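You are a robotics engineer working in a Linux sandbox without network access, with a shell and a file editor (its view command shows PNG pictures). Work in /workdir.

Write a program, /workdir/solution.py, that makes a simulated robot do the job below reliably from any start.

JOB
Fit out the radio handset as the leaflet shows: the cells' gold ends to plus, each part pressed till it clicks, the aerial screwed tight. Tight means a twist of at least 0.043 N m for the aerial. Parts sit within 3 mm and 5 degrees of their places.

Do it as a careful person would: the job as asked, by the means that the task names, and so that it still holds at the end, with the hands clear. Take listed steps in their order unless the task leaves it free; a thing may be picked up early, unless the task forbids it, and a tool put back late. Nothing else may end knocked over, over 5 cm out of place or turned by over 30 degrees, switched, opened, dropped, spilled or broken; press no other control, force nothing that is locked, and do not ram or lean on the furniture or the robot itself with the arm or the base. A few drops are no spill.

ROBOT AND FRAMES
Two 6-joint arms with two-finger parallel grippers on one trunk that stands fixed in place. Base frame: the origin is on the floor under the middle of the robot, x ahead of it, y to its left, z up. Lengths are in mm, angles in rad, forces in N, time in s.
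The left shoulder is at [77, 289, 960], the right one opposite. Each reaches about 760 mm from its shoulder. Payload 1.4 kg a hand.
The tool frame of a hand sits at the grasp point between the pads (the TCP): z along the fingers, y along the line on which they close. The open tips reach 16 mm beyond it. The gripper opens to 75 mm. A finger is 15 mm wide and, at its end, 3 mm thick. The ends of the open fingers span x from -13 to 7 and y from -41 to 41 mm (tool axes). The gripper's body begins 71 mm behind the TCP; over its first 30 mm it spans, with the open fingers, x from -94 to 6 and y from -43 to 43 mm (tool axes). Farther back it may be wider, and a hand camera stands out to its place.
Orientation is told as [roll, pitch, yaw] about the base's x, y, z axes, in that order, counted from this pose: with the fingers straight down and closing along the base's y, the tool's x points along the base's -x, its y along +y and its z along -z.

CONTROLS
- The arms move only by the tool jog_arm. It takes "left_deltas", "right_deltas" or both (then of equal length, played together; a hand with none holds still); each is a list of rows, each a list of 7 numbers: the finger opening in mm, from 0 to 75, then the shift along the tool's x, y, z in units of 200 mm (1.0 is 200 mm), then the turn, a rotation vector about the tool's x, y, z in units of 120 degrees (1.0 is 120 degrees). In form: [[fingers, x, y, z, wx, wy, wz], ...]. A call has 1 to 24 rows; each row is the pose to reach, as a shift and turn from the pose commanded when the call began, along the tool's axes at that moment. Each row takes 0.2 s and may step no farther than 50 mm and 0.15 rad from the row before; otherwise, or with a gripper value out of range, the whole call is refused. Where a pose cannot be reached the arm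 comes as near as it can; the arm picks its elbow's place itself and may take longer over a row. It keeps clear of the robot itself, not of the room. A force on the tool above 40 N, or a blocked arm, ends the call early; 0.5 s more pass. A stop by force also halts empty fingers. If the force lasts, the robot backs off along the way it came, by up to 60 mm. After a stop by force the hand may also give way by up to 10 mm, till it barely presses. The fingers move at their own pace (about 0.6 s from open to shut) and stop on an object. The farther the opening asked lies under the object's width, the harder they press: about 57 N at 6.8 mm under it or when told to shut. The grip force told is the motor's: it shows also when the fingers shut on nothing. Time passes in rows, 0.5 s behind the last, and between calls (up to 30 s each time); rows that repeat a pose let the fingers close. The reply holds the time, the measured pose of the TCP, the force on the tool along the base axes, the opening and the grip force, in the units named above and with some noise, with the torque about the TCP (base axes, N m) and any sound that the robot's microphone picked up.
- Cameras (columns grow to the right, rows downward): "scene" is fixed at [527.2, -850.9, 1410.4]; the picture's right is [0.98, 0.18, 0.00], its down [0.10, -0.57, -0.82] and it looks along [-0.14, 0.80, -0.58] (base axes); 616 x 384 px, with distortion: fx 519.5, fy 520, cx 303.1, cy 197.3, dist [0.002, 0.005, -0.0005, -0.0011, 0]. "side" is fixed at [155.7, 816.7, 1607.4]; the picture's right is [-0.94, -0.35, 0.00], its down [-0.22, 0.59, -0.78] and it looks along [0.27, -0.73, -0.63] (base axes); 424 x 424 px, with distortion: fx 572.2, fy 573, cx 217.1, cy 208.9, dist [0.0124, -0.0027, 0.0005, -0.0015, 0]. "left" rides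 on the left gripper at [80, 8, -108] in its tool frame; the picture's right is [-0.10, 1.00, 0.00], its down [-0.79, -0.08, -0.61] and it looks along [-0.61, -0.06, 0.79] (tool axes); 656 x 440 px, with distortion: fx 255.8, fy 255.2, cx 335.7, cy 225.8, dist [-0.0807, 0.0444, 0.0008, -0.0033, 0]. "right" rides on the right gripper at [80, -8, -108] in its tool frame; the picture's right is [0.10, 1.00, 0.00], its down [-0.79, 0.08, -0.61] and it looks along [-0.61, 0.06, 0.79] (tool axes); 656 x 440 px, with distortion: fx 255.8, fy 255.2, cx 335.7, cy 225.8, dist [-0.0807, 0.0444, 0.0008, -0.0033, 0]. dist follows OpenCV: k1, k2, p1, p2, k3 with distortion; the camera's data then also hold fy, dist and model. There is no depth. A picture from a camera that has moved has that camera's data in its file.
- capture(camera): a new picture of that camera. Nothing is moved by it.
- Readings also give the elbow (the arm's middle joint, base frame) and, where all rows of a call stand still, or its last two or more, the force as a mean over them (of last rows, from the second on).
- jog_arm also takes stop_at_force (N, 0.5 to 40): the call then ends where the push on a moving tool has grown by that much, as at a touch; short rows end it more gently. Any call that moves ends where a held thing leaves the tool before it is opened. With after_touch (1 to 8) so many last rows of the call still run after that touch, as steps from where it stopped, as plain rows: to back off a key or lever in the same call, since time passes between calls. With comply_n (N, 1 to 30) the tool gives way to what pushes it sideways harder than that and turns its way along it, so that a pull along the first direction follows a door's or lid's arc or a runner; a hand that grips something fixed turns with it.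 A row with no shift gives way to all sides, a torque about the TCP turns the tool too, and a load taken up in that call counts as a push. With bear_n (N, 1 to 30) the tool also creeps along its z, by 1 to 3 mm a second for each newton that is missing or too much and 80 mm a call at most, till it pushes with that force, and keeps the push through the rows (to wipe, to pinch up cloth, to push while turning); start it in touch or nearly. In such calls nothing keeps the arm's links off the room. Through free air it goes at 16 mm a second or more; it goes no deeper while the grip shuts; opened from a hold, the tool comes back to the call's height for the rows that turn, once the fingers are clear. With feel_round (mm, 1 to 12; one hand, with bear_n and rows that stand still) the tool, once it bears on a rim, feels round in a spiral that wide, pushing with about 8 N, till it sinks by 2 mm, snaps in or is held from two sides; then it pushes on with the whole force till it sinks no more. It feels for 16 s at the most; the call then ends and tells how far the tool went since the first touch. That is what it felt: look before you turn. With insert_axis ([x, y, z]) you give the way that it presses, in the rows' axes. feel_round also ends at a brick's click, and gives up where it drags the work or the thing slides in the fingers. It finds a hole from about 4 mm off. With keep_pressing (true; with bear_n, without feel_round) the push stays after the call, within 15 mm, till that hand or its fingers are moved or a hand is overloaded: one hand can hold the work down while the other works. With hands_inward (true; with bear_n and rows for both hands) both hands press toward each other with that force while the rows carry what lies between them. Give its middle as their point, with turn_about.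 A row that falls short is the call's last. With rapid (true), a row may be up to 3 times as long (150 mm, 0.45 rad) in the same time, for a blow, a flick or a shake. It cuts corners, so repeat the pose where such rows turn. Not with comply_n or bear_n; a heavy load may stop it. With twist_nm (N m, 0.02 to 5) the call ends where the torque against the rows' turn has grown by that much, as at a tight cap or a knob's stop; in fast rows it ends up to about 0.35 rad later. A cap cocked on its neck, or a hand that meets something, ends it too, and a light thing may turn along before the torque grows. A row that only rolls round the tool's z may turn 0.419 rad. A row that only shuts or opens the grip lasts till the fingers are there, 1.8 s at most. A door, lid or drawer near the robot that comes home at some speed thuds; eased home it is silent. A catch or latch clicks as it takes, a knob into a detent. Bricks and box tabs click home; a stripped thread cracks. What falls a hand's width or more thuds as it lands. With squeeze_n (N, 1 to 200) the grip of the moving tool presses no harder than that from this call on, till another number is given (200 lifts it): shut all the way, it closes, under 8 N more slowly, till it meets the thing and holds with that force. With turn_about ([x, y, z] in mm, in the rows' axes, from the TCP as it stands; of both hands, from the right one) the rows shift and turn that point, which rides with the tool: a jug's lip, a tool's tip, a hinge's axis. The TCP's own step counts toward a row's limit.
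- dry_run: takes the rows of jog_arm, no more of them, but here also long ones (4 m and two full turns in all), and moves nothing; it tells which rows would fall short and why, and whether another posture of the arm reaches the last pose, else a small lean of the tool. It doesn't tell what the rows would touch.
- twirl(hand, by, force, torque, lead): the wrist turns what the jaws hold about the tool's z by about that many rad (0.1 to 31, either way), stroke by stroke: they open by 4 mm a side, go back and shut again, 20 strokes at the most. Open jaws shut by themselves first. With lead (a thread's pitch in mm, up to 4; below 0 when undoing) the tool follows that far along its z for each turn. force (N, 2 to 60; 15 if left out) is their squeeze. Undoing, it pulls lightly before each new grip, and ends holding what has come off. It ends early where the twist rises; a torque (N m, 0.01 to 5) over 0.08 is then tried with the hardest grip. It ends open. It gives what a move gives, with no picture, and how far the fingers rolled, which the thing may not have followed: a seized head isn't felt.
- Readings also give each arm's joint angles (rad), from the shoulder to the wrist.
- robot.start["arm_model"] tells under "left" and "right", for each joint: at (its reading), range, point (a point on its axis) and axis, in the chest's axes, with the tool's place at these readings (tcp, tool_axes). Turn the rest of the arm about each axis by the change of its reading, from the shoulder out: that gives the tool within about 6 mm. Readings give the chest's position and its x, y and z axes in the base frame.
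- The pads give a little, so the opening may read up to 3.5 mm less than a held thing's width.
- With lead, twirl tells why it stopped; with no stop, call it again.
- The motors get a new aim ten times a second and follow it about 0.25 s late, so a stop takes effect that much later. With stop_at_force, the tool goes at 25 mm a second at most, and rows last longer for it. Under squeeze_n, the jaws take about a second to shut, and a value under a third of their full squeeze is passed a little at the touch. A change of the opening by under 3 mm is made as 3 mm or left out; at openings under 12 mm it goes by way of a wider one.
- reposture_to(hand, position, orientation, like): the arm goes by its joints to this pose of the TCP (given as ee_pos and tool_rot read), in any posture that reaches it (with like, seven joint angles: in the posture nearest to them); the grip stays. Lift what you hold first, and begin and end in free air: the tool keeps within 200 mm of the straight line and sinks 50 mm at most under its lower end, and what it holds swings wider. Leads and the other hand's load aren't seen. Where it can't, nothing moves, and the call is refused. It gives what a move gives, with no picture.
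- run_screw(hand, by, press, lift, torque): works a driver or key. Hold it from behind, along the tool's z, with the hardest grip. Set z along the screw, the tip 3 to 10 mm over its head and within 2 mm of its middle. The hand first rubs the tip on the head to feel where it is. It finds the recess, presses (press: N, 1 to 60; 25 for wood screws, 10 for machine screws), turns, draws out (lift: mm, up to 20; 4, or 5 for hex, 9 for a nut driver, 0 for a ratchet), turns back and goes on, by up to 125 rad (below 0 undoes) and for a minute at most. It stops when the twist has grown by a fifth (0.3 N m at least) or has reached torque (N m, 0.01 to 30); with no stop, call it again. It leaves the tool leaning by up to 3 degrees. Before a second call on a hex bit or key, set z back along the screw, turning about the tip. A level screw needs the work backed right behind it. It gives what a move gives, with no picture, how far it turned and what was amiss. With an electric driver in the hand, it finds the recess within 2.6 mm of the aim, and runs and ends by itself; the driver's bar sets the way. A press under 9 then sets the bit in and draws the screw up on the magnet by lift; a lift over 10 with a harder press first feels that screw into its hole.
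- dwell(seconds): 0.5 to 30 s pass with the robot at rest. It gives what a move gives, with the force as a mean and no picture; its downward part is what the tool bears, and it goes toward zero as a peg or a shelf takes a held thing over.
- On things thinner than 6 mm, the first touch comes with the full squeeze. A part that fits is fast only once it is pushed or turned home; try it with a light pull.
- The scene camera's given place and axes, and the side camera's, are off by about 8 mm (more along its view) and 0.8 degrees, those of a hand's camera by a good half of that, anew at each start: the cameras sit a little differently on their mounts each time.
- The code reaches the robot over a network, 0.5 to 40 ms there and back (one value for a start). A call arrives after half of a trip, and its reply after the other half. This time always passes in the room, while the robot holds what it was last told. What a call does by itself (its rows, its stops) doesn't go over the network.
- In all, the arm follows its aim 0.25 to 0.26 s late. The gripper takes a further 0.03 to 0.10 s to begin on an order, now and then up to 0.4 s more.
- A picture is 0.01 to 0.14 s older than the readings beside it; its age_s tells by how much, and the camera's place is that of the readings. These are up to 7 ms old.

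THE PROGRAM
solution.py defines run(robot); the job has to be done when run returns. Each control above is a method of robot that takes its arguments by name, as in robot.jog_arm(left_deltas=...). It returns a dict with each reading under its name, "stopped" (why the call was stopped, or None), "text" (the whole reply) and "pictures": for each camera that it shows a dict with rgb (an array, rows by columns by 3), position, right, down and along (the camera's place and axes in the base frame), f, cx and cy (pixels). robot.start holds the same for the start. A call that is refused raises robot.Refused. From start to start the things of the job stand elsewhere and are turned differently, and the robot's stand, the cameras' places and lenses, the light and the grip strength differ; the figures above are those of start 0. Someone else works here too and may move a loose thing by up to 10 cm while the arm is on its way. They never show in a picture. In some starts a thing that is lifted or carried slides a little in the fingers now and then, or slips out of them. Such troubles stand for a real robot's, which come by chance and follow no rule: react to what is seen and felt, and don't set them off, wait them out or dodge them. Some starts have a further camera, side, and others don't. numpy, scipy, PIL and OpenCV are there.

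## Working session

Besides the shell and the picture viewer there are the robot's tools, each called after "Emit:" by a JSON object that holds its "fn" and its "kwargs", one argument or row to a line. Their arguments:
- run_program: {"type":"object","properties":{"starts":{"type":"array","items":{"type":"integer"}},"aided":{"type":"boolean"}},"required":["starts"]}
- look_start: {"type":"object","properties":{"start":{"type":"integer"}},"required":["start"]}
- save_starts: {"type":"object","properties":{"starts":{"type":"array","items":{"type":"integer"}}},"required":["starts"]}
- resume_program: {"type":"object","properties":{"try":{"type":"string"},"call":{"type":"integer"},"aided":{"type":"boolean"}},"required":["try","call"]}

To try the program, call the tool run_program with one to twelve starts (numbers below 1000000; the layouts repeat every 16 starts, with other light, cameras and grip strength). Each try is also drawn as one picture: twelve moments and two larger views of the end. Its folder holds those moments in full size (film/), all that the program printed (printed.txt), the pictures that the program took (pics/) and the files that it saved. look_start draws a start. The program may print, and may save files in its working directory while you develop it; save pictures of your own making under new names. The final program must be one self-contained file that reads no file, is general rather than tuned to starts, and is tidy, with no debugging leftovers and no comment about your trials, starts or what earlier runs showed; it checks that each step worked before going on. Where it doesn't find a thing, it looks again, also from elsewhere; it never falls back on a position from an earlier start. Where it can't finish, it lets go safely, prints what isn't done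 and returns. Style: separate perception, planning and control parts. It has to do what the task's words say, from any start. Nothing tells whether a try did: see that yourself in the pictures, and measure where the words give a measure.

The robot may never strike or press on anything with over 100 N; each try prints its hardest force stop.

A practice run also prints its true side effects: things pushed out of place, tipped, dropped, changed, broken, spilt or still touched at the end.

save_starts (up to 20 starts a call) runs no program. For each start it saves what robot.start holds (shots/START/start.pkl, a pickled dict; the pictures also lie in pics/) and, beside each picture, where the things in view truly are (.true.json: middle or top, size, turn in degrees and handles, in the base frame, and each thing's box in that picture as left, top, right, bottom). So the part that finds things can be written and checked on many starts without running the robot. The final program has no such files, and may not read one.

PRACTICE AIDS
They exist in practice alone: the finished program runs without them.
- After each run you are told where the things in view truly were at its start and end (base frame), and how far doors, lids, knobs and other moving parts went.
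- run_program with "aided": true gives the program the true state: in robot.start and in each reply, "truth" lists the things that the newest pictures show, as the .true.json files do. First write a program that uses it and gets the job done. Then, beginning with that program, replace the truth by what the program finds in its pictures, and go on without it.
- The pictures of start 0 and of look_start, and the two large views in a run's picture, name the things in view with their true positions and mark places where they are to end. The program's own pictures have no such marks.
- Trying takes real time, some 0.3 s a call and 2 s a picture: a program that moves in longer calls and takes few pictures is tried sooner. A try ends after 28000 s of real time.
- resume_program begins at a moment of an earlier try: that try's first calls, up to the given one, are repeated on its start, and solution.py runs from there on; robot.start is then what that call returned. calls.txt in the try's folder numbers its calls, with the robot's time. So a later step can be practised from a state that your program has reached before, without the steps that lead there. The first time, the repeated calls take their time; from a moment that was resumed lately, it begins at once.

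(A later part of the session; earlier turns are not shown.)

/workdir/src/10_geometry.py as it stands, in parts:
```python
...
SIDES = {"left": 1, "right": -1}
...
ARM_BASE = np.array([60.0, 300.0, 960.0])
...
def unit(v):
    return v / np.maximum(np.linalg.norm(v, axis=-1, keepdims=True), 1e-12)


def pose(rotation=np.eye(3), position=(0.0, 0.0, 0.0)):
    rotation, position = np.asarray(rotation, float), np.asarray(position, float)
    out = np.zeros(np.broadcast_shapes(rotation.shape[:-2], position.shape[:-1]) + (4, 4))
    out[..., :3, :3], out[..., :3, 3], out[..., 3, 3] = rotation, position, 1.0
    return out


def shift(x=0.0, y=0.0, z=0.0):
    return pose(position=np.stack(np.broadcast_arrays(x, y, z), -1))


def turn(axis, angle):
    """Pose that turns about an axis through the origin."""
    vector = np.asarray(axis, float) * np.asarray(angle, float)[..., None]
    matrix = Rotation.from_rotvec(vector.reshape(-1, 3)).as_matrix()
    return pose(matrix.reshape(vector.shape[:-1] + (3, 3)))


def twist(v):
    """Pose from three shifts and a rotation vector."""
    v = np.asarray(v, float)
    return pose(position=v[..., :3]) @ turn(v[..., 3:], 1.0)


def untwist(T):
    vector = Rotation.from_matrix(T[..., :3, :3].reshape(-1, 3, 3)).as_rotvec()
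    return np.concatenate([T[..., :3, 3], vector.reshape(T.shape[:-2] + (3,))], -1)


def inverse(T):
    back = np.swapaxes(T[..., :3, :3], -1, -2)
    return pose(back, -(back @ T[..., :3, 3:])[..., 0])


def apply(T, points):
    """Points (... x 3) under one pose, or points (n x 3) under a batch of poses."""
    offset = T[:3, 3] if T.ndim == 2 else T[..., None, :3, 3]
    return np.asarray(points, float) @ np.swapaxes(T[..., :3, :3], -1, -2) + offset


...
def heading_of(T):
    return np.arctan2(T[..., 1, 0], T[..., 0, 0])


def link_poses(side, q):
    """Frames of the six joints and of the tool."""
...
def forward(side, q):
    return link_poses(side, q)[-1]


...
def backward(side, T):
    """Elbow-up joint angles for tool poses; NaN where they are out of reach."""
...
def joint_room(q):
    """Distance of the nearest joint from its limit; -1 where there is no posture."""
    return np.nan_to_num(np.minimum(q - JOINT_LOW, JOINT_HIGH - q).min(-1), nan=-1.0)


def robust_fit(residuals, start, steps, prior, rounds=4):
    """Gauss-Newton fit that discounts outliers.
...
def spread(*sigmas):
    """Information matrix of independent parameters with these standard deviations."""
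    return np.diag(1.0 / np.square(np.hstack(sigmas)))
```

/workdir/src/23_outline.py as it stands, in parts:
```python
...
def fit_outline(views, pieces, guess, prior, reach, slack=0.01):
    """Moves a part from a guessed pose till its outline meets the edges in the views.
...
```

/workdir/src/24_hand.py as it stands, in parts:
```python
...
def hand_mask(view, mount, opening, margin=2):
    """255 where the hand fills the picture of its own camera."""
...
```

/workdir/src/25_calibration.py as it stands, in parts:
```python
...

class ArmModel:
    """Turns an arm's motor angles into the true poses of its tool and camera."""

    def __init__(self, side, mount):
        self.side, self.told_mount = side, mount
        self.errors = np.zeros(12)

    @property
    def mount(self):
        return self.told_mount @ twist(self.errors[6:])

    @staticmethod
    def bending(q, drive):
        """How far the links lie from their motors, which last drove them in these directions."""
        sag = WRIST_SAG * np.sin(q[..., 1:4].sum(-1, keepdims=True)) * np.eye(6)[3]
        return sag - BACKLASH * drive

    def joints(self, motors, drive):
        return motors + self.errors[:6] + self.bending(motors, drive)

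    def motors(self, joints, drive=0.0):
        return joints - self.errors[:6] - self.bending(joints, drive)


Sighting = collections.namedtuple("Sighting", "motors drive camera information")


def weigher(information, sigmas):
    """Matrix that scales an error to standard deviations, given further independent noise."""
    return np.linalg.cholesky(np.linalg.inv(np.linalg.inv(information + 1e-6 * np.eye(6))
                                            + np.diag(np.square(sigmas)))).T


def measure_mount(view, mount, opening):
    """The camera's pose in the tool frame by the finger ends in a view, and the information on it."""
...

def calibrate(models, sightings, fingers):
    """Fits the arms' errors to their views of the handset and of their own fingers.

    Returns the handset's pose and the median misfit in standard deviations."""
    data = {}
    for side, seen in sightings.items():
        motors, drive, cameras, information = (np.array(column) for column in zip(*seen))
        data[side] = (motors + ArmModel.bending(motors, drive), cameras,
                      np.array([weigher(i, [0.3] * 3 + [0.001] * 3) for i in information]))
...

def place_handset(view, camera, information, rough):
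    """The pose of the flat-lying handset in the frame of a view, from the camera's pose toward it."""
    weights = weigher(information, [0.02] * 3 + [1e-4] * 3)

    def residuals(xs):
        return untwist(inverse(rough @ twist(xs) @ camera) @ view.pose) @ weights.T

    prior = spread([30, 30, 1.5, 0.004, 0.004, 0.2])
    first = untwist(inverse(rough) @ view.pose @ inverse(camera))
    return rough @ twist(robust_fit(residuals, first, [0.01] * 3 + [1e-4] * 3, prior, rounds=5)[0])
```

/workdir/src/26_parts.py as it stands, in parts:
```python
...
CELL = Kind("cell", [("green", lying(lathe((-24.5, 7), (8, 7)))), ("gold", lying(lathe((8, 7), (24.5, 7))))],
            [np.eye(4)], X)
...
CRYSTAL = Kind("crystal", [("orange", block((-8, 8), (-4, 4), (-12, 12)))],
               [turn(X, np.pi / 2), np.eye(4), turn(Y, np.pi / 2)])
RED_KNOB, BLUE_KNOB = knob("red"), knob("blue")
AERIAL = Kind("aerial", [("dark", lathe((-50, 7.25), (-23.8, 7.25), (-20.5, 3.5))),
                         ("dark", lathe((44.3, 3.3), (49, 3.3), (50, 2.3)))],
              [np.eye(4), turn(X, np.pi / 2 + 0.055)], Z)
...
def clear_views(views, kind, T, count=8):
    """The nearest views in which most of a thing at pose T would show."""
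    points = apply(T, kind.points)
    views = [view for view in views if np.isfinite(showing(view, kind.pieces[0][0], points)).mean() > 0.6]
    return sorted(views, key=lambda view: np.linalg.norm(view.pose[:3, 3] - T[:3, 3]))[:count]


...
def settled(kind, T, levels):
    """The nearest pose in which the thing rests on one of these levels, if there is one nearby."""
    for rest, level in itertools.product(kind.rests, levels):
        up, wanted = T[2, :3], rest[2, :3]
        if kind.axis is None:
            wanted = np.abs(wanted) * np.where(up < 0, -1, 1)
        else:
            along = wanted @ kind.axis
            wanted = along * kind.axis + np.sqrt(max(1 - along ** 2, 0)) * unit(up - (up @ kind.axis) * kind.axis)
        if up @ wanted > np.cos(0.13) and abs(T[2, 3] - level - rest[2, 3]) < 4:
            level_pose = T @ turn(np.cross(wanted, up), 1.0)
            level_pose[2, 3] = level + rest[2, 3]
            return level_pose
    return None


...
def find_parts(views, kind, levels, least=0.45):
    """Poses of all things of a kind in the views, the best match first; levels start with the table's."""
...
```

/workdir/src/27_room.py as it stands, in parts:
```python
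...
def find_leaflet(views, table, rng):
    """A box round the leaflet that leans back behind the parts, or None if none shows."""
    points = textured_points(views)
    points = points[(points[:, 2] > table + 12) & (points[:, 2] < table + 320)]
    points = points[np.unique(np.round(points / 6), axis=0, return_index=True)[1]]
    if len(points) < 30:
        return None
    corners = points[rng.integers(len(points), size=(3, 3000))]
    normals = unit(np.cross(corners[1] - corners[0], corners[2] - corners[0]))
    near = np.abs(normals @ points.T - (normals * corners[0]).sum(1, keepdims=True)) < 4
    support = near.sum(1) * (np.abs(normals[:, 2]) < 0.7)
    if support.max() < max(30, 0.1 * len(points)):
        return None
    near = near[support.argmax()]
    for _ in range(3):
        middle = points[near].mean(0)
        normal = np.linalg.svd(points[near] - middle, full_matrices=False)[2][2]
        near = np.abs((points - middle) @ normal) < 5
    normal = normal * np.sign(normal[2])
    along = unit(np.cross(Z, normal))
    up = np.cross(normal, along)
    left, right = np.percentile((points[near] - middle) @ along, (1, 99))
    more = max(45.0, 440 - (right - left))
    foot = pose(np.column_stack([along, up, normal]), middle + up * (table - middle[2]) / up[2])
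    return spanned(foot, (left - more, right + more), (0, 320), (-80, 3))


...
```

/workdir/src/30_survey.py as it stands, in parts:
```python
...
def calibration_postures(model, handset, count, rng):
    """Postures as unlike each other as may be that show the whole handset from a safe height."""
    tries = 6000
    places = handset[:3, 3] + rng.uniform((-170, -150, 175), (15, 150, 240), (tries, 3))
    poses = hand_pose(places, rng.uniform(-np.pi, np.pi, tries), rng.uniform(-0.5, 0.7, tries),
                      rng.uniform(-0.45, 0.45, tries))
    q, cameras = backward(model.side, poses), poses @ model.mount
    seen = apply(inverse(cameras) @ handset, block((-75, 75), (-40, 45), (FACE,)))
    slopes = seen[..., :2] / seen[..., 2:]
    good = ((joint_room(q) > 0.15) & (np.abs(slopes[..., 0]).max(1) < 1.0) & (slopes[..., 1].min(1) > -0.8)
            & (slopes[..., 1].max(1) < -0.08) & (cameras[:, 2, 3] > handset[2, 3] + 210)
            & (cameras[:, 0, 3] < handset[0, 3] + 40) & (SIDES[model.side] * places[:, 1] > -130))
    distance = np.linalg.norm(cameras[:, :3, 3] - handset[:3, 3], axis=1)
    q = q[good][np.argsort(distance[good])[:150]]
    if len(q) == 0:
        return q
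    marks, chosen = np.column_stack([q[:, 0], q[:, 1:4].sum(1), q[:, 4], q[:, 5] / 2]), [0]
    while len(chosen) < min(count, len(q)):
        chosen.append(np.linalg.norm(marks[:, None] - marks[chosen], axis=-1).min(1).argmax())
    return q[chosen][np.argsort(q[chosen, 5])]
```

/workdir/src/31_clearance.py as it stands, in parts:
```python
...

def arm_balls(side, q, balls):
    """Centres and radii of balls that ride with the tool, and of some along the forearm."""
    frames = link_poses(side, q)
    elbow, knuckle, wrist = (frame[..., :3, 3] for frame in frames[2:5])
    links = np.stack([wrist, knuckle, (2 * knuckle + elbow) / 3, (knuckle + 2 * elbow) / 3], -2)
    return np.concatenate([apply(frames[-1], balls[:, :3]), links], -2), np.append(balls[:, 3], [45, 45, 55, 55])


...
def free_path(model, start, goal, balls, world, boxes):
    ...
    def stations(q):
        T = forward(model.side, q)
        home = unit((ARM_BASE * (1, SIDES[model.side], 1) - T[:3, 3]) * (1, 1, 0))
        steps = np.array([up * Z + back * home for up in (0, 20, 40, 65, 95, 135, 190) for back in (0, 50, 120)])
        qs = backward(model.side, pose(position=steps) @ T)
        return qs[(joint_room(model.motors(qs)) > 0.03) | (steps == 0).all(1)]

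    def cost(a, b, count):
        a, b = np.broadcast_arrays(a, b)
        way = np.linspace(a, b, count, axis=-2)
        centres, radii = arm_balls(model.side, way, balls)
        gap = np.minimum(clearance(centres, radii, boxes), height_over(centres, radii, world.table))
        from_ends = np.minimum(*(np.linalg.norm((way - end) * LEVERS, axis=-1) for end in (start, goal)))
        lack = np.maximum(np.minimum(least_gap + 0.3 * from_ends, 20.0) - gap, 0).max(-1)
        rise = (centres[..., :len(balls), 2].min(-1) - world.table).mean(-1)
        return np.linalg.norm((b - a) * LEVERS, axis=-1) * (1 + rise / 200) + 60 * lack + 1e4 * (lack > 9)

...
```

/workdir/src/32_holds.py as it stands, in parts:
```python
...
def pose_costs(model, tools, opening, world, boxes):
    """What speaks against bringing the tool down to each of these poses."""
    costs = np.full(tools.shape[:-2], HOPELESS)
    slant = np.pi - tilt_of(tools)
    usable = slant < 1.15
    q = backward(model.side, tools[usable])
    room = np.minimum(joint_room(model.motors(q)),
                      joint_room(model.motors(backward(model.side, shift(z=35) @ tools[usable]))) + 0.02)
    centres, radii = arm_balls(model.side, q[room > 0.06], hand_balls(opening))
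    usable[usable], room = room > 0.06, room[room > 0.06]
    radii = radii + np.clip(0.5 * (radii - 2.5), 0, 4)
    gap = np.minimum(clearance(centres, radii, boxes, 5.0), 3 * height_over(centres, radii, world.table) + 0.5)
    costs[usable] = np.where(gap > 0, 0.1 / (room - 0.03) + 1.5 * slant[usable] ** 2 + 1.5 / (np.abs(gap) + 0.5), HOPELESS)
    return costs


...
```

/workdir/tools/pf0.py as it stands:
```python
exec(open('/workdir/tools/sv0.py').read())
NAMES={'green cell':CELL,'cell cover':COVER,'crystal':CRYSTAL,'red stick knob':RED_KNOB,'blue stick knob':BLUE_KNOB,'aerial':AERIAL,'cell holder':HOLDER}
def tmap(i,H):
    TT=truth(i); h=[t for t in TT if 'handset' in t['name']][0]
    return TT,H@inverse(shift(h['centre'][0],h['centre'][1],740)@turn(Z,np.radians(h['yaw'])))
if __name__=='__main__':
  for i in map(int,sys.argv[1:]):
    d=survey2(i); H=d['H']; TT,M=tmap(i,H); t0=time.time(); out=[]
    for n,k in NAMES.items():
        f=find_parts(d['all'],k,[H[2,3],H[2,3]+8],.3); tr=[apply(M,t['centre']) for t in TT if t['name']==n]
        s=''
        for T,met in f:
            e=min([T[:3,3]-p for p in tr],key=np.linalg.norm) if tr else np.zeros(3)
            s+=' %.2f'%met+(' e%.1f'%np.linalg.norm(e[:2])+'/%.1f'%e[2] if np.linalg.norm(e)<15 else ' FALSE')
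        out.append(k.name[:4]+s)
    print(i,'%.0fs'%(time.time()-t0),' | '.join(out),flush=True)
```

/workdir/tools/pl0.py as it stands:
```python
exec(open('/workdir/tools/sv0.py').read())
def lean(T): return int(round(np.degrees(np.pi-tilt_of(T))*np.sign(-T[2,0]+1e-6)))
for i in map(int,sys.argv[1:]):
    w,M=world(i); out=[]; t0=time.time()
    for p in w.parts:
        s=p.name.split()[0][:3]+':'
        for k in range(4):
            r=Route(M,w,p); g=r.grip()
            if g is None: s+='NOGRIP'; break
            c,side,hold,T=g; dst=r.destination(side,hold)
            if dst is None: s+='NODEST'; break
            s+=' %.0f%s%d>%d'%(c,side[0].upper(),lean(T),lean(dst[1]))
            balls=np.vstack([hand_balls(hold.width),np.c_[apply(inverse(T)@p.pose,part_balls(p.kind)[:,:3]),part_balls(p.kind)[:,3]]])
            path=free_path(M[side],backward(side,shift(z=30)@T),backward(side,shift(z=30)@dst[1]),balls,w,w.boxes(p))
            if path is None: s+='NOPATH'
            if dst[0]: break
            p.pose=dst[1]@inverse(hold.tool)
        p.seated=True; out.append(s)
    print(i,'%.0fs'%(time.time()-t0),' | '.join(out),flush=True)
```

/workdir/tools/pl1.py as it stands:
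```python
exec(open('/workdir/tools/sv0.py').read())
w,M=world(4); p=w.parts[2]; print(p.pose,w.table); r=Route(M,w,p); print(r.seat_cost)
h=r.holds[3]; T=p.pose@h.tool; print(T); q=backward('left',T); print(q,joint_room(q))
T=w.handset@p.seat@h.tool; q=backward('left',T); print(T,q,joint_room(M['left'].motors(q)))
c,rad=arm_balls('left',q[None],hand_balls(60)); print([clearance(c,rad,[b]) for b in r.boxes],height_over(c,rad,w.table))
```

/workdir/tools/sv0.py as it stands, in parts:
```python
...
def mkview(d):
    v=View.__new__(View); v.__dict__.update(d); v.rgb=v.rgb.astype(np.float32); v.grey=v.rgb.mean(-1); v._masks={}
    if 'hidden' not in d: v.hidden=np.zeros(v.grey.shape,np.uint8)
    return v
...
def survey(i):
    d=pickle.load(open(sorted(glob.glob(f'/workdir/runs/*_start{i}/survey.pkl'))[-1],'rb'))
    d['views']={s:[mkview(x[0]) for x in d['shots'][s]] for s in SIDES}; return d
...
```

```bash
cd /workdir && sed -i 's/r.holds\[3\]/r.holds[6]/; s/print(r.seat_cost)//' tools/pl1.py && python3 tools/pl1.py
```

```text
[[ -0.85  -0.53   0.   555.09]
 [  0.53  -0.85  -0.   147.82]
 [  0.    -0.     1.   753.11]
 [  0.     0.     0.     1.  ]] 741.5930283369917
[[  0.73  -0.53  -0.43 558.19]
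 [ -0.46  -0.85   0.27 145.87]
 [ -0.5   -0.    -0.86 763.58]
 [  0.     0.     0.     1.  ]]
[0.32  nan  nan  nan 1.69 2.93] -1.0
[[ -0.87  -0.05   0.5  463.62]
 [ -0.04   1.     0.02 -26.49]
 [ -0.5    0.    -0.87 793.33]
 [  0.     0.     0.     1.  ]] [0.74 0.89 1.31 0.55 1.93 0.72] 0.7731704080528905
[array([5.94]), array([30.2]), array([19.19]), array([23.96]), array([40.]), array([40.]), array([17.61]), array([11.82]), array([23.11]), array([40.]), array([40.]), array([17.72]), array([9.14]), array([22.56]), array([-14.41]), array([40.]), array([40.]), array([40.]), array([40.]), array([40.]), array([40.]), array([40.]), array([40.]), array([40.]), array([40.]), array([40.]), array([40.]), array([40.]), array([40.]), array([40.]), array([40.]), array([40.]), array([40.]), array([40.]), array([40.]), array([40.])] [35.94]
```

```bash
cd /workdir && sed -i 's/support = near.sum(1) \* (np.abs(normals\[:, 2\]) < 0.7)/support = near.sum(1) * (np.linalg.norm(normals[:, :2], axis=1) > 0.7)/' src/27_room.py && rm tmp/world*.pkl; (python3 tools/pl0.py 0 1 2 3 4 5 6 7 > tmp/o1 2>&1 &  python3 tools/pl0.py 8 9 10 11 12 13 14 15 > tmp/o2 2>&1; wait); cat tmp/o1 tmp/o2
```

```text
0 2s fir: 3R11>14 | sec: 2R10>22 | cov: 2R30>30 | cry: 5L38>-52 | red: 1R10>10 | blu: 2R30>30 | aer: 2R30>30
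1 3s fir: 4L9>10 | sec: 10L26>-61 | cov: 1L10>10 | cry: 12L0>0 5L-30>60 | red: 2L-10>-10 | blu: 1L0>0 | aer: 2L30>30
2 6s fir: 2R-4>20 | sec: 11L40>40 2R10>14 | cov: 2L30>30 | cry: 12L0>0 5R-30>60 | red: 3R40>40 | blu: 1R10>10 | aer: 4R50>50
3 3s fir:NOGRIP | sec: 4R40>41 | cov: 2L29>30 | cry: 5L37>-53 | red: 1L0>0 | blu: 3L40>40 | aer: 2L30>30
4 2s fir: 4R17>10 | sec: 2R20>28 | cov: 2L20>20 | cry: 12L0>0 5L-30>60 | red: 1L0>0 | blu: 2L30>30 | aer: 2R20>20
5 1s fir: 3L30>31 | sec: 4R14>14 | cov: 2R20>20 | cry:NOGRIP | red: 2R30>30 | blu: 2R20>20 | aer: 1R10>10
6 3s fir: 10R-1>0 3R30>41 | sec:NOGRIP | cov:NOGRIP | cry: 12L0>0 5L-30>60 | red: 1L-10>-10 | blu: 3L40>40 | aer: 3L40>40
7 4s fir:NOGRIP | sec: 4R18>14 | cov: 2L30>30 | cry: 12L0>0 5L-30>60 | red: 1L0>0 | blu: 2L20>20 | aer: 2R30>30
8 3s fir: 4L-14>-10 | sec:NOGRIP | cov: 1L10>10 | cry: 12L0>0 5L-30>60 | red: 2R20>20 | blu: 1L0>0 | aer: 2R20>20
9 2s fir: 3R30>31 | sec: 2R20>20 | cov: 2L30>30 | cry: 12L8>0 5R45>-45 | red: 2L30>30 | blu: 1L0>0 | aer: 3R40>40
10 4s fir: 10R30>30 2R0>20 | sec: 3R15>14 | cov: 3L40>40 | cry:NOGRIP | red: 2R20>20 | blu: 2L20>20 | aer: 1R10>10
11 5s fir: 2L11>14 | sec:NOGRIP | cov: 2L19>20 | cry: 13L0>0 6L-30>60 | red: 2L20>20 | blu: 1L0>0 | aer: 2R20>20
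12 7s fir:NOGRIP | sec: 2R11>10 | cov: 2L20>20 | cry:NOGRIP | red: 1L0>0 | blu: 2L30>30 | aer: 1L0>0
13 5s fir: 3R20>22 | sec: 12R32>30 1L0>20 | cov: 2L20>20 | cry: 5L-30>60 | red: 1L0>0 | blu: 1L0>0 | aer: 3R30>30
14 3s fir:NOGRIP | sec: 3R30>31 | cov: 2L30>30 | cry: 5L-30>60 | red: 1L0>0 | blu: 2L20>20 | aer: 2R30>30
15 2s fir:NOGRIP | sec: 4R30>36 | cov: 2L20>20 | cry:NOGRIP | red: 3L30>30 | blu: 1L10>10 | aer: 2R30>30
```

```bash
cd /workdir && python3 - <<'E'
s=open('src/25_calibration.py').read()
a=s.index('class ArmModel'); b=s.index('    @staticmethod')
s=s[:a]+'''class ArmModel:
    """Turns an arm's motor angles into the true poses of its tool and camera."""

    # how large the errors of the joints' zeros, of the camera's mount and of the arm's base tend to be
    DOUBTS = ([0.025, 0.012, 0.012, 0.05, 0.05, 0.06] + [4, 4, 4, 0.007, 0.007, 0.007]
              + [2, 2, 2, 0.012, 0.012, 1e-5])

    def __init__(self, side, told_mount, errors=np.zeros(18)):
        foot = pose(position=ARM_BASE * (1, SIDES[side], 1))
        self.side, self.told_mount, self.zeros = side, told_mount, errors[..., :6]
        self.mount = told_mount @ twist(errors[..., 6:12])
        self.base = foot @ twist(errors[..., 12:]) @ inverse(foot)

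'''+s[b:]
s=s.replace('''        return motors + self.errors[:6] + self.bending(motors, drive)''','''        return motors + self.zeros + self.bending(motors, drive)''')
s=s.replace('''        return joints - self.errors[:6] - self.bending(joints, drive)
''','''        return joints - self.zeros - self.bending(joints, drive)

    def tool(self, joints):
        return self.base @ forward(self.side, joints)

    def camera(self, motors, drive):
        return self.tool(self.joints(motors, drive)) @ self.mount

    def solve(self, tool):
        return backward(self.side, inverse(self.base) @ tool)

    def room(self, joints):
        return joint_room(self.motors(joints))
''')
s=s.replace('''Sighting = collections.namedtuple("Sighting", "motors drive camera information")
''','''# a posture, and the camera's pose toward the handset with the information on it
Sighting = collections.namedtuple("Sighting", "side motors drive camera information")
# a posture, and the direction in which its camera saw the middle of one of the parts
Bearing = collections.namedtuple("Bearing", "side motors drive ray part")
''')
a=s.index('def calibrate'); b=s.index('def place_handset')
s=s[:a]+'''def calibrate(models, sightings, fingers, bearings=(), parts=()):
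    """Fits the arms' errors to their views of the handset, of their own fingers and of loose parts.

    parts holds each part's rough place, with its height counted from the table. Returns the new
    models, the handset's pose and the median misfit in standard deviations."""
    def columns(records, side):
        return [np.array(column) for column in zip(*(r[1:] for r in records if r.side == side))]

    rough = np.array([models[s.side].camera(s.motors, s.drive) @ inverse(s.camera) for s in sightings])
    rough = pose(position=np.median(rough[:, :3, 3], 0)) @ turn(Z, np.angle(np.exp(1j * heading_of(rough)).sum()))
    sightings = [s._replace(information=weigher(s.information, [0.3] * 3 + [0.001] * 3)) for s in sightings]
    parts = np.reshape(parts, (-1, 3))

    def unpack(xs):
        handset = rough @ pose(position=xs[..., :3]) @ turn(Z, xs[..., 3])
        return handset, {side: ArmModel(side, models[side].told_mount, xs[..., 4 + 18 * k:22 + 18 * k])
                         for k, side in enumerate(SIDES)}

    def residuals(xs):
        (handset, fitted), out = unpack(xs[:, None]), []
        places = parts + xs[:, 40:].reshape(len(xs), -1, 3) + handset[..., 2:3, 3] * Z
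        for side, model in fitted.items():
            if seen := columns(sightings, side):
                misfit = untwist(inverse(handset @ seen[2]) @ model.camera(*seen[:2]))
                out.append(seen[3] @ misfit[..., None])
            if seen := columns(bearings, side):
                local = apply(inverse(model.camera(*seen[:2])), places[:, seen[3], None])[:, :, 0]
                out.append(np.cross(unit(local), seen[2]) / 0.004)
            if fingers.get(side):
                tool, information = fingers[side]
                misfit = untwist(inverse(model.mount @ pose(position=tool[:3, 3])) @ inverse(pose(tool[:3, :3])))
                out.append(misfit @ weigher(information, [0.15] * 3 + [0.003] * 3).T)
        return np.hstack([errors.reshape(len(xs), -1) for errors in out])

    sigmas = np.array([50, 50, 50, 0.2] + 2 * ArmModel.DOUBTS + [30, 30, 0.7] * len(parts))
    x, _, errors = robust_fit(residuals, 0 * sigmas, 1e-4 * sigmas, spread(sigmas), rounds=12)
    handset, fitted = unpack(x)
    return fitted, handset, np.median(np.abs(errors))


'''+s[b:]
s=s.replace("misfit = untwist(inverse(model.mount @ pose(position=tool[:3, 3])) @ inverse(pose(tool[:3, :3])))","misfit = untwist(pose(position=-tool[:3, 3]) @ inverse(pose(tool[:3, :3]) @ model.mount))")
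s=s.replace("prior = spread([30, 30, 1.5, 0.004, 0.004, 0.2])","prior = spread([30, 30, 1.5, 0.006, 0.006, 0.2])")
open('src/25_calibration.py','w').write(s)

s=open('src/26_parts.py').read()
s=s.replace("abs(T[2, 3] - level - rest[2, 3]) < 4:","T[2, 3] - level - rest[2, 3] < 4:")
s+='''def bearing_of(view, kind, T):
    """The direction in which a view shows the middle of a part that lies about at pose T, or None."""
    if not clear_views([view], kind, T):
        return None
    T, match, _ = fit_outline([view], kind.pieces, T, spread([4, 4, 2], [0.003, 0.003, 0.02]), 8.0)
    return unit(apply(inverse(view.pose), T[:3, 3])) if match > 0.6 else None


'''
open('src/26_parts.py','w').write(s)

s=open('src/30_survey.py').read()
s=s.replace("backward(model.side, poses), poses","model.solve(poses), poses")
open('src/30_survey.py','w').write(s)
s=open('src/31_clearance.py').read()
s=s.replace("def arm_balls(side, q, balls):","def arm_balls(model, q, balls):").replace("frames = link_poses(side, q)","frames = [model.base @ frame for frame in link_poses(model.side, q)]")
s=s.replace("arm_balls(model.side,","arm_balls(model,").replace("T = forward(model.side, q)","T = model.tool(q)").replace("backward(model.side, pose(position=steps) @ T)","model.solve(pose(position=steps) @ T)").replace("joint_room(model.motors(qs))","model.room(qs)")
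open('src/31_clearance.py','w').write(s)
s=open('src/32_holds.py').read()
s=s.replace("arm_balls(model.side,","arm_balls(model,").replace("q = backward(model.side, tools[usable])","q = model.solve(tools[usable])").replace('''np.minimum(joint_room(model.motors(q)),
                      joint_room(model.motors(backward(model.side, shift(z=35) @ tools[usable]))) + 0.02)''','''np.minimum(model.room(q), model.room(model.solve(shift(z=35) @ tools[usable] @ shift(z=3))) + 0.02)''')
open('src/32_holds.py','w').write(s)
E
cat > tools/cal8.py <<'E'
exec(open('/workdir/tools/pf0.py').read().split("if __name__")[0])
def recal(i,report=False):
    d=survey(i); models={s:ArmModel(s,d['models'][s][0],np.r_[d['models'][s][1],np.zeros(6)]) for s in SIDES}; S=[Sighting(s,*x) for s in SIDES for x in d['seen'][s]]
    shots=[(s,v,q,dr) for s in SIDES for v,(_,q,dr) in zip(d['views'][s],d['shots'][s])]; F={}
    for s in SIDES:
        v=mkview(dict(d['shots'][s][0][0],rgb=np.percentile([x.rgb for x in d['views'][s]],70,axis=0))); F[s]=measure_mount(v,models[s].told_mount,75.)
    V=[v for _,v,_,_ in shots]
    def place(m):
        for s,v,q,dr in shots: v.pose=m[s].camera(q,dr); v.hidden=hand_mask(v,m[s].mount,75.)
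    def zerr(m,H,P):
        place(m); e=[]
        for k,T in P:
            for s in SIDES:
                W=clear_views(d['views'][s],k,T)
                if len(W)>=3:
                    t,met,_=fit_outline(W,k.pieces,T,spread([8,8,8],[.003,.003,.05]),10,1.)
                    if met>.5: e.append(t[2,3]-H[2,3]-(T[2,3]-H0[2,3]))
        return 'z %.1f max %.1f'%(np.sqrt(np.mean(np.square(e))),np.abs(e).max())
    m1,H0,mis=calibrate(models,S,F); place(m1); P=[]
    for k in (CELL,CRYSTAL,RED_KNOB,BLUE_KNOB,AERIAL):
        P+=[(k,T) for T,met in find_parts(V,k,[H0[2,3],H0[2,3]+8])[:2 if k is CELL else 1]]
    B=[Bearing(s,q,dr,r,j) for s,v,q,dr in shots for j,(k,T) in enumerate(P) if (r:=bearing_of(v,k,T)) is not None]
    m2,H2,mis2=calibrate(m1,S,F,B,[T[:3,3]-H0[2,3]*Z for k,T in P])
    if report: print(i,'old',zerr(models,d['H'],P),'| base %.2f'%mis,zerr(m1,H0,P),'| marks',len(B),'%.2f'%mis2,zerr(m2,H2,P),H2[:3,3],flush=True)
    place(m2); return m2,H2,V
if __name__=='__main__':
    for i in map(int,sys.argv[1:]): recal(i,True)
E
(python3 tools/cal8.py 0 1 2 3 4 5 6 7 > tmp/o1 2>&1 &  python3 tools/cal8.py 8 9 10 11 12 13 14 15 > tmp/o2 2>&1; wait); cat tmp/o1 tmp/o2
```

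```text
0 old z 1.2 max 2.5 | base 0.43 z 1.1 max 2.1 | marks 103 0.19 z 0.8 max 1.4 [522.1  -43.35 737.33]
1 old z 1.9 max 4.1 | base 0.30 z 1.8 max 3.2 | marks 104 0.23 z 1.2 max 2.4 [517.61 131.75 739.04]
2 old z 2.0 max 2.8 | base 0.45 z 2.2 max 3.8 | marks 95 0.23 z 2.0 max 3.4 [485.03 -78.67 735.94]
3 old z 2.6 max 5.8 | base 0.48 z 1.7 max 2.8 | marks 119 0.21 z 1.6 max 2.6 [487.47 108.59 738.15]
4 old z 2.8 max 6.0 | base 0.40 z 2.3 max 4.7 | marks 121 0.23 z 2.0 max 4.4 [467.81  -5.57 741.88]
5 old z 2.3 max 3.6 | base 0.48 z 2.2 max 4.6 | marks 117 0.30 z 2.0 max 4.7 [520.61 -73.8  736.93]
6 old z 1.7 max 4.0 | base 0.52 z 1.1 max 2.7 | marks 107 0.24 z 1.0 max 2.2 [524.56 144.09 736.98]
7 old z 2.0 max 4.7 | base 0.44 z 1.3 max 3.3 | marks 118 0.20 z 1.2 max 3.1 [474.47  37.74 740.57]
8 old z 2.1 max 3.8 | base 0.41 z 1.8 max 2.9 | marks 134 0.18 z 1.6 max 2.6 [429.38  46.16 740.5 ]
9 old z 2.2 max 5.6 | base 0.50 z 1.8 max 4.7 | marks 103 0.23 z 1.7 max 4.3 [487.24 -15.41 739.  ]
10 old z 2.8 max 4.6 | base 0.41 z 1.3 max 2.3 | marks 107 0.24 z 1.1 max 2.0 [515.01 -94.45 736.99]
11 old z 2.5 max 6.1 | base 0.48 z 1.8 max 2.6 | marks 110 0.24 z 1.8 max 3.8 [431.17  89.02 739.92]
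12 old z 3.7 max 6.3 | base 0.49 z 3.0 max 5.5 | marks 113 0.25 z 2.9 max 5.3 [331.39  89.96 741.68]
13 old z 1.3 max 3.3 | base 0.40 z 1.0 max 1.7 | marks 118 0.22 z 1.1 max 1.8 [446.71 118.05 741.91]
14 old z 2.2 max 5.6 | base 0.45 z 1.1 max 2.1 | marks 120 0.24 z 1.0 max 2.0 [459.21  26.05 742.66]
15 old z 3.0 max 5.8 | base 0.55 z 3.0 max 5.4 | marks 103 0.25 z 2.2 max 3.3 [538.48  63.21 740.82]
```

```bash
cd /workdir && ls -la . src exp tools tmp | head -150 && wc -l src/*.py
```

```text
.:
total 84
drwxr-xr-x 11 agent agent  4096 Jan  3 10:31 .
drwxr-xr-x 22 root  root   4096 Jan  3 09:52 ..
drwxr-xr-x  2 agent agent  4096 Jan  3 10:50 __pycache__
drwxr-xr-x  2 agent agent  4096 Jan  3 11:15 exp
drwxr-xr-x  2 agent agent  4096 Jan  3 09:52 pics
drwxr-xr-x 30 agent agent  4096 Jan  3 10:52 runs
drwxr-xr-x 18 agent agent  4096 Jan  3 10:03 shots
-rw-r--r--  1 agent agent 38188 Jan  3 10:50 solution.py
drwxr-xr-x  2 agent agent  4096 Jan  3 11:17 src
drwxr-xr-x  3 agent agent  4096 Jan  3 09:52 start0
drwxr-xr-x  2 agent agent  4096 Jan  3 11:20 tmp
drwxr-xr-x  2 agent agent  4096 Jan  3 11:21 tools

exp:
total 20
drwxr-xr-x  2 agent agent 4096 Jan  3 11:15 .
drwxr-xr-x 11 agent agent 4096 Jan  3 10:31 ..
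-rw-r--r--  1 agent agent 1757 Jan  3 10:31 collect.py
-rw-r--r--  1 agent agent 2191 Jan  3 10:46 survey.py
-rw-r--r--  1 agent agent  612 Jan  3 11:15 world.py

src:
total 104
drwxr-xr-x  2 agent agent 4096 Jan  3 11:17 .
drwxr-xr-x 11 agent agent 4096 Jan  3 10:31 ..
-rw-r--r--  1 agent agent  251 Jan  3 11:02 00_head.py
-rw-r--r--  1 agent agent 6308 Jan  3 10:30 10_geometry.py
-rw-r--r--  1 agent agent 4458 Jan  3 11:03 20_view.py
-rw-r--r--  1 agent agent 7667 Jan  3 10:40 21_handset.py
-rw-r--r--  1 agent agent 5324 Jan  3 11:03 23_outline.py
-rw-r--r--  1 agent agent 1262 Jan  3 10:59 24_hand.py
-rw-r--r--  1 agent agent 6013 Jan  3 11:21 25_calibration.py
-rw-r--r--  1 agent agent 8381 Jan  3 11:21 26_parts.py
-rw-r--r--  1 agent agent 4083 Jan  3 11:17 27_room.py
-rw-r--r--  1 agent agent 2406 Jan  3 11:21 30_survey.py
-rw-r--r--  1 agent agent 6855 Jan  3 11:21 31_clearance.py
-rw-r--r--  1 agent agent 8255 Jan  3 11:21 32_holds.py
-rw-r--r--  1 agent agent 5377 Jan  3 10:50 40_arm.py

tmp:
total 1064984
drwxr-xr-x  2 agent agent      4096 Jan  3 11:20 .
drwxr-xr-x 11 agent agent      4096 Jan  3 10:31 ..
-rw-r--r--  1 agent agent   1346081 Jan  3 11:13 a.png
-rw-r--r--  1 agent agent     81415 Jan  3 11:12 b.png
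-rw-r--r--  1 agent agent  30315691 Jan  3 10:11 cams8.pkl
-rw-r--r--  1 agent agent  29446459 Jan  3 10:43 hands.pkl
-rw-r--r--  1 agent agent   2987959 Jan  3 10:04 left0.png
-rw-r--r--  1 agent agent   3311122 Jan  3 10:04 left1.png
-rw-r--r--  1 agent agent       799 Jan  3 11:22 o1
-rw-r--r--  1 agent agent       806 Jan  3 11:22 o2
-rw-r--r--  1 agent agent  12960128 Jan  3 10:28 ortho.npy
-rw-r--r--  1 agent agent   3245967 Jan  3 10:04 right0.png
-rw-r--r--  1 agent agent   3126604 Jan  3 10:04 right1.png
-rw-r--r--  1 agent agent   2957967 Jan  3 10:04 scene0.png
-rw-r--r--  1 agent agent   3025820 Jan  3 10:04 scene1.png
-rw-r--r--  1 agent agent   2339985 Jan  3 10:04 side0.png
-rw-r--r--  1 agent agent   2198909 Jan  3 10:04 side1.png
-rw-r--r--  1 agent agent 993015236 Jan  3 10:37 views.pkl
-rw-r--r--  1 agent agent      6614 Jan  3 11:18 world0.pkl
-rw-r--r--  1 agent agent      6830 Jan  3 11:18 world1.pkl
-rw-r--r--  1 agent agent      5534 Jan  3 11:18 world10.pkl
-rw-r--r--  1 agent agent      7478 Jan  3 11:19 world11.pkl
-rw-r--r--  1 agent agent      4670 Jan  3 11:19 world12.pkl
-rw-r--r--  1 agent agent      6830 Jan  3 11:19 world13.pkl
-rw-r--r--  1 agent agent      6398 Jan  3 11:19 world14.pkl
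-rw-r--r--  1 agent agent      8126 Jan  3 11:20 world15.pkl
-rw-r--r--  1 agent agent      7046 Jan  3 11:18 world2.pkl
-rw-r--r--  1 agent agent      7694 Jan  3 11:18 world3.pkl
-rw-r--r--  1 agent agent      7262 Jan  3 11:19 world4.pkl
-rw-r--r--  1 agent agent      4886 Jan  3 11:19 world5.pkl
-rw-r--r--  1 agent agent      7262 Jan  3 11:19 world6.pkl
-rw-r--r--  1 agent agent      7046 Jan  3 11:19 world7.pkl
-rw-r--r--  1 agent agent      7478 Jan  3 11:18 world8.pkl
-rw-r--r--  1 agent agent      6830 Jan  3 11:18 world9.pkl

tools:
total 156
drwxr-xr-x  2 agent agent 4096 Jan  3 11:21 .
drwxr-xr-x 11 agent agent 4096 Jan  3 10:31 ..
-rw-r--r--  1 agent agent  596 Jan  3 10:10 ba0.py
-rw-r--r--  1 agent agent 3664 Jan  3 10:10 ba1.py
-rw-r--r--  1 agent agent 1221 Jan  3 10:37 ba2.py
-rw-r--r--  1 agent agent 1297 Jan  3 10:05 base0.py
-rw-r--r--  1 agent agent 2869 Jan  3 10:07 base1.py
-rw-r--r--  1 agent agent 2718 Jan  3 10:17 base2.py
-rw-r--r--  1 agent agent 3002 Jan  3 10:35 cal0.py
-rw-r--r--  1 agent agent 2511 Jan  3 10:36 cal1.py
-rw-r--r--  1 agent agent  986 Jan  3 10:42 cal2.py
-rw-r--r--  1 agent agent  380 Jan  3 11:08 cal3.py
-rw-r--r--  1 agent agent  446 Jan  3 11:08 cal4.py
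-rw-r--r--  1 agent agent  414 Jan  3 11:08 cal5.py
-rw-r--r--  1 agent agent 2502 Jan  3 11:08 cal6.py
-rw-r--r--  1 agent agent  519 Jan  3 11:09 cal7.py
-rw-r--r--  1 agent agent 1726 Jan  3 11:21 cal8.py
-rw-r--r--  1 agent agent 1390 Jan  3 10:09 cam.py
-rw-r--r--  1 agent agent 1154 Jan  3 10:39 col0.py
-rw-r--r--  1 agent agent 1395 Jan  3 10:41 col1.py
-rw-r--r--  1 agent agent 3713 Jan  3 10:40 dims.py
-rw-r--r--  1 agent agent  748 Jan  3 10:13 kin0.py
-rw-r--r--  1 agent agent 1402 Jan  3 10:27 layouts.py
-rw-r--r--  1 agent agent  504 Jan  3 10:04 ld.py
-rw-r--r--  1 agent agent  253 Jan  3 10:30 lib.py
-rwxr-xr-x  1 agent agent  166 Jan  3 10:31 mk.sh
-rw-r--r--  1 agent agent 1586 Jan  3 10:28 ortho.py
-rw-r--r--  1 agent agent  964 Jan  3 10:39 parts0.py
-rw-r--r--  1 agent agent  967 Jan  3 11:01 pf0.py
-rw-r--r--  1 agent agent 1014 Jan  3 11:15 pl0.py
-rw-r--r--  1 agent agent  411 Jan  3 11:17 pl1.py
-rw-r--r--  1 agent agent 1352 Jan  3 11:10 rm0.py
-rw-r--r--  1 agent agent  984 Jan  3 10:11 sec.py
-rw-r--r--  1 agent agent 1243 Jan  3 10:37 sec2.py
-rw-r--r--  1 agent agent 2215 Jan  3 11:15 sv0.py
-rw-r--r--  1 agent agent  715 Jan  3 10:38 tips0.py
-rw-r--r--  1 agent agent 2034 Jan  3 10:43 tips1.py
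-rw-r--r--  1 agent agent  407 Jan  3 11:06 v1.py
-rw-r--r--  1 agent agent  646 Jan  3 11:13 v2.py
   11 src/00_head.py
  149 src/10_geometry.py
   95 src/20_view.py
  137 src/21_handset.py
   99 src/23_outline.py
   23 src/24_hand.py
  122 src/25_calibration.py
  166 src/26_parts.py
   78 src/27_room.py
   46 src/30_survey.py
  135 src/31_clearance.py
  155 src/32_holds.py
  108 src/40_arm.py
 1324 total
```

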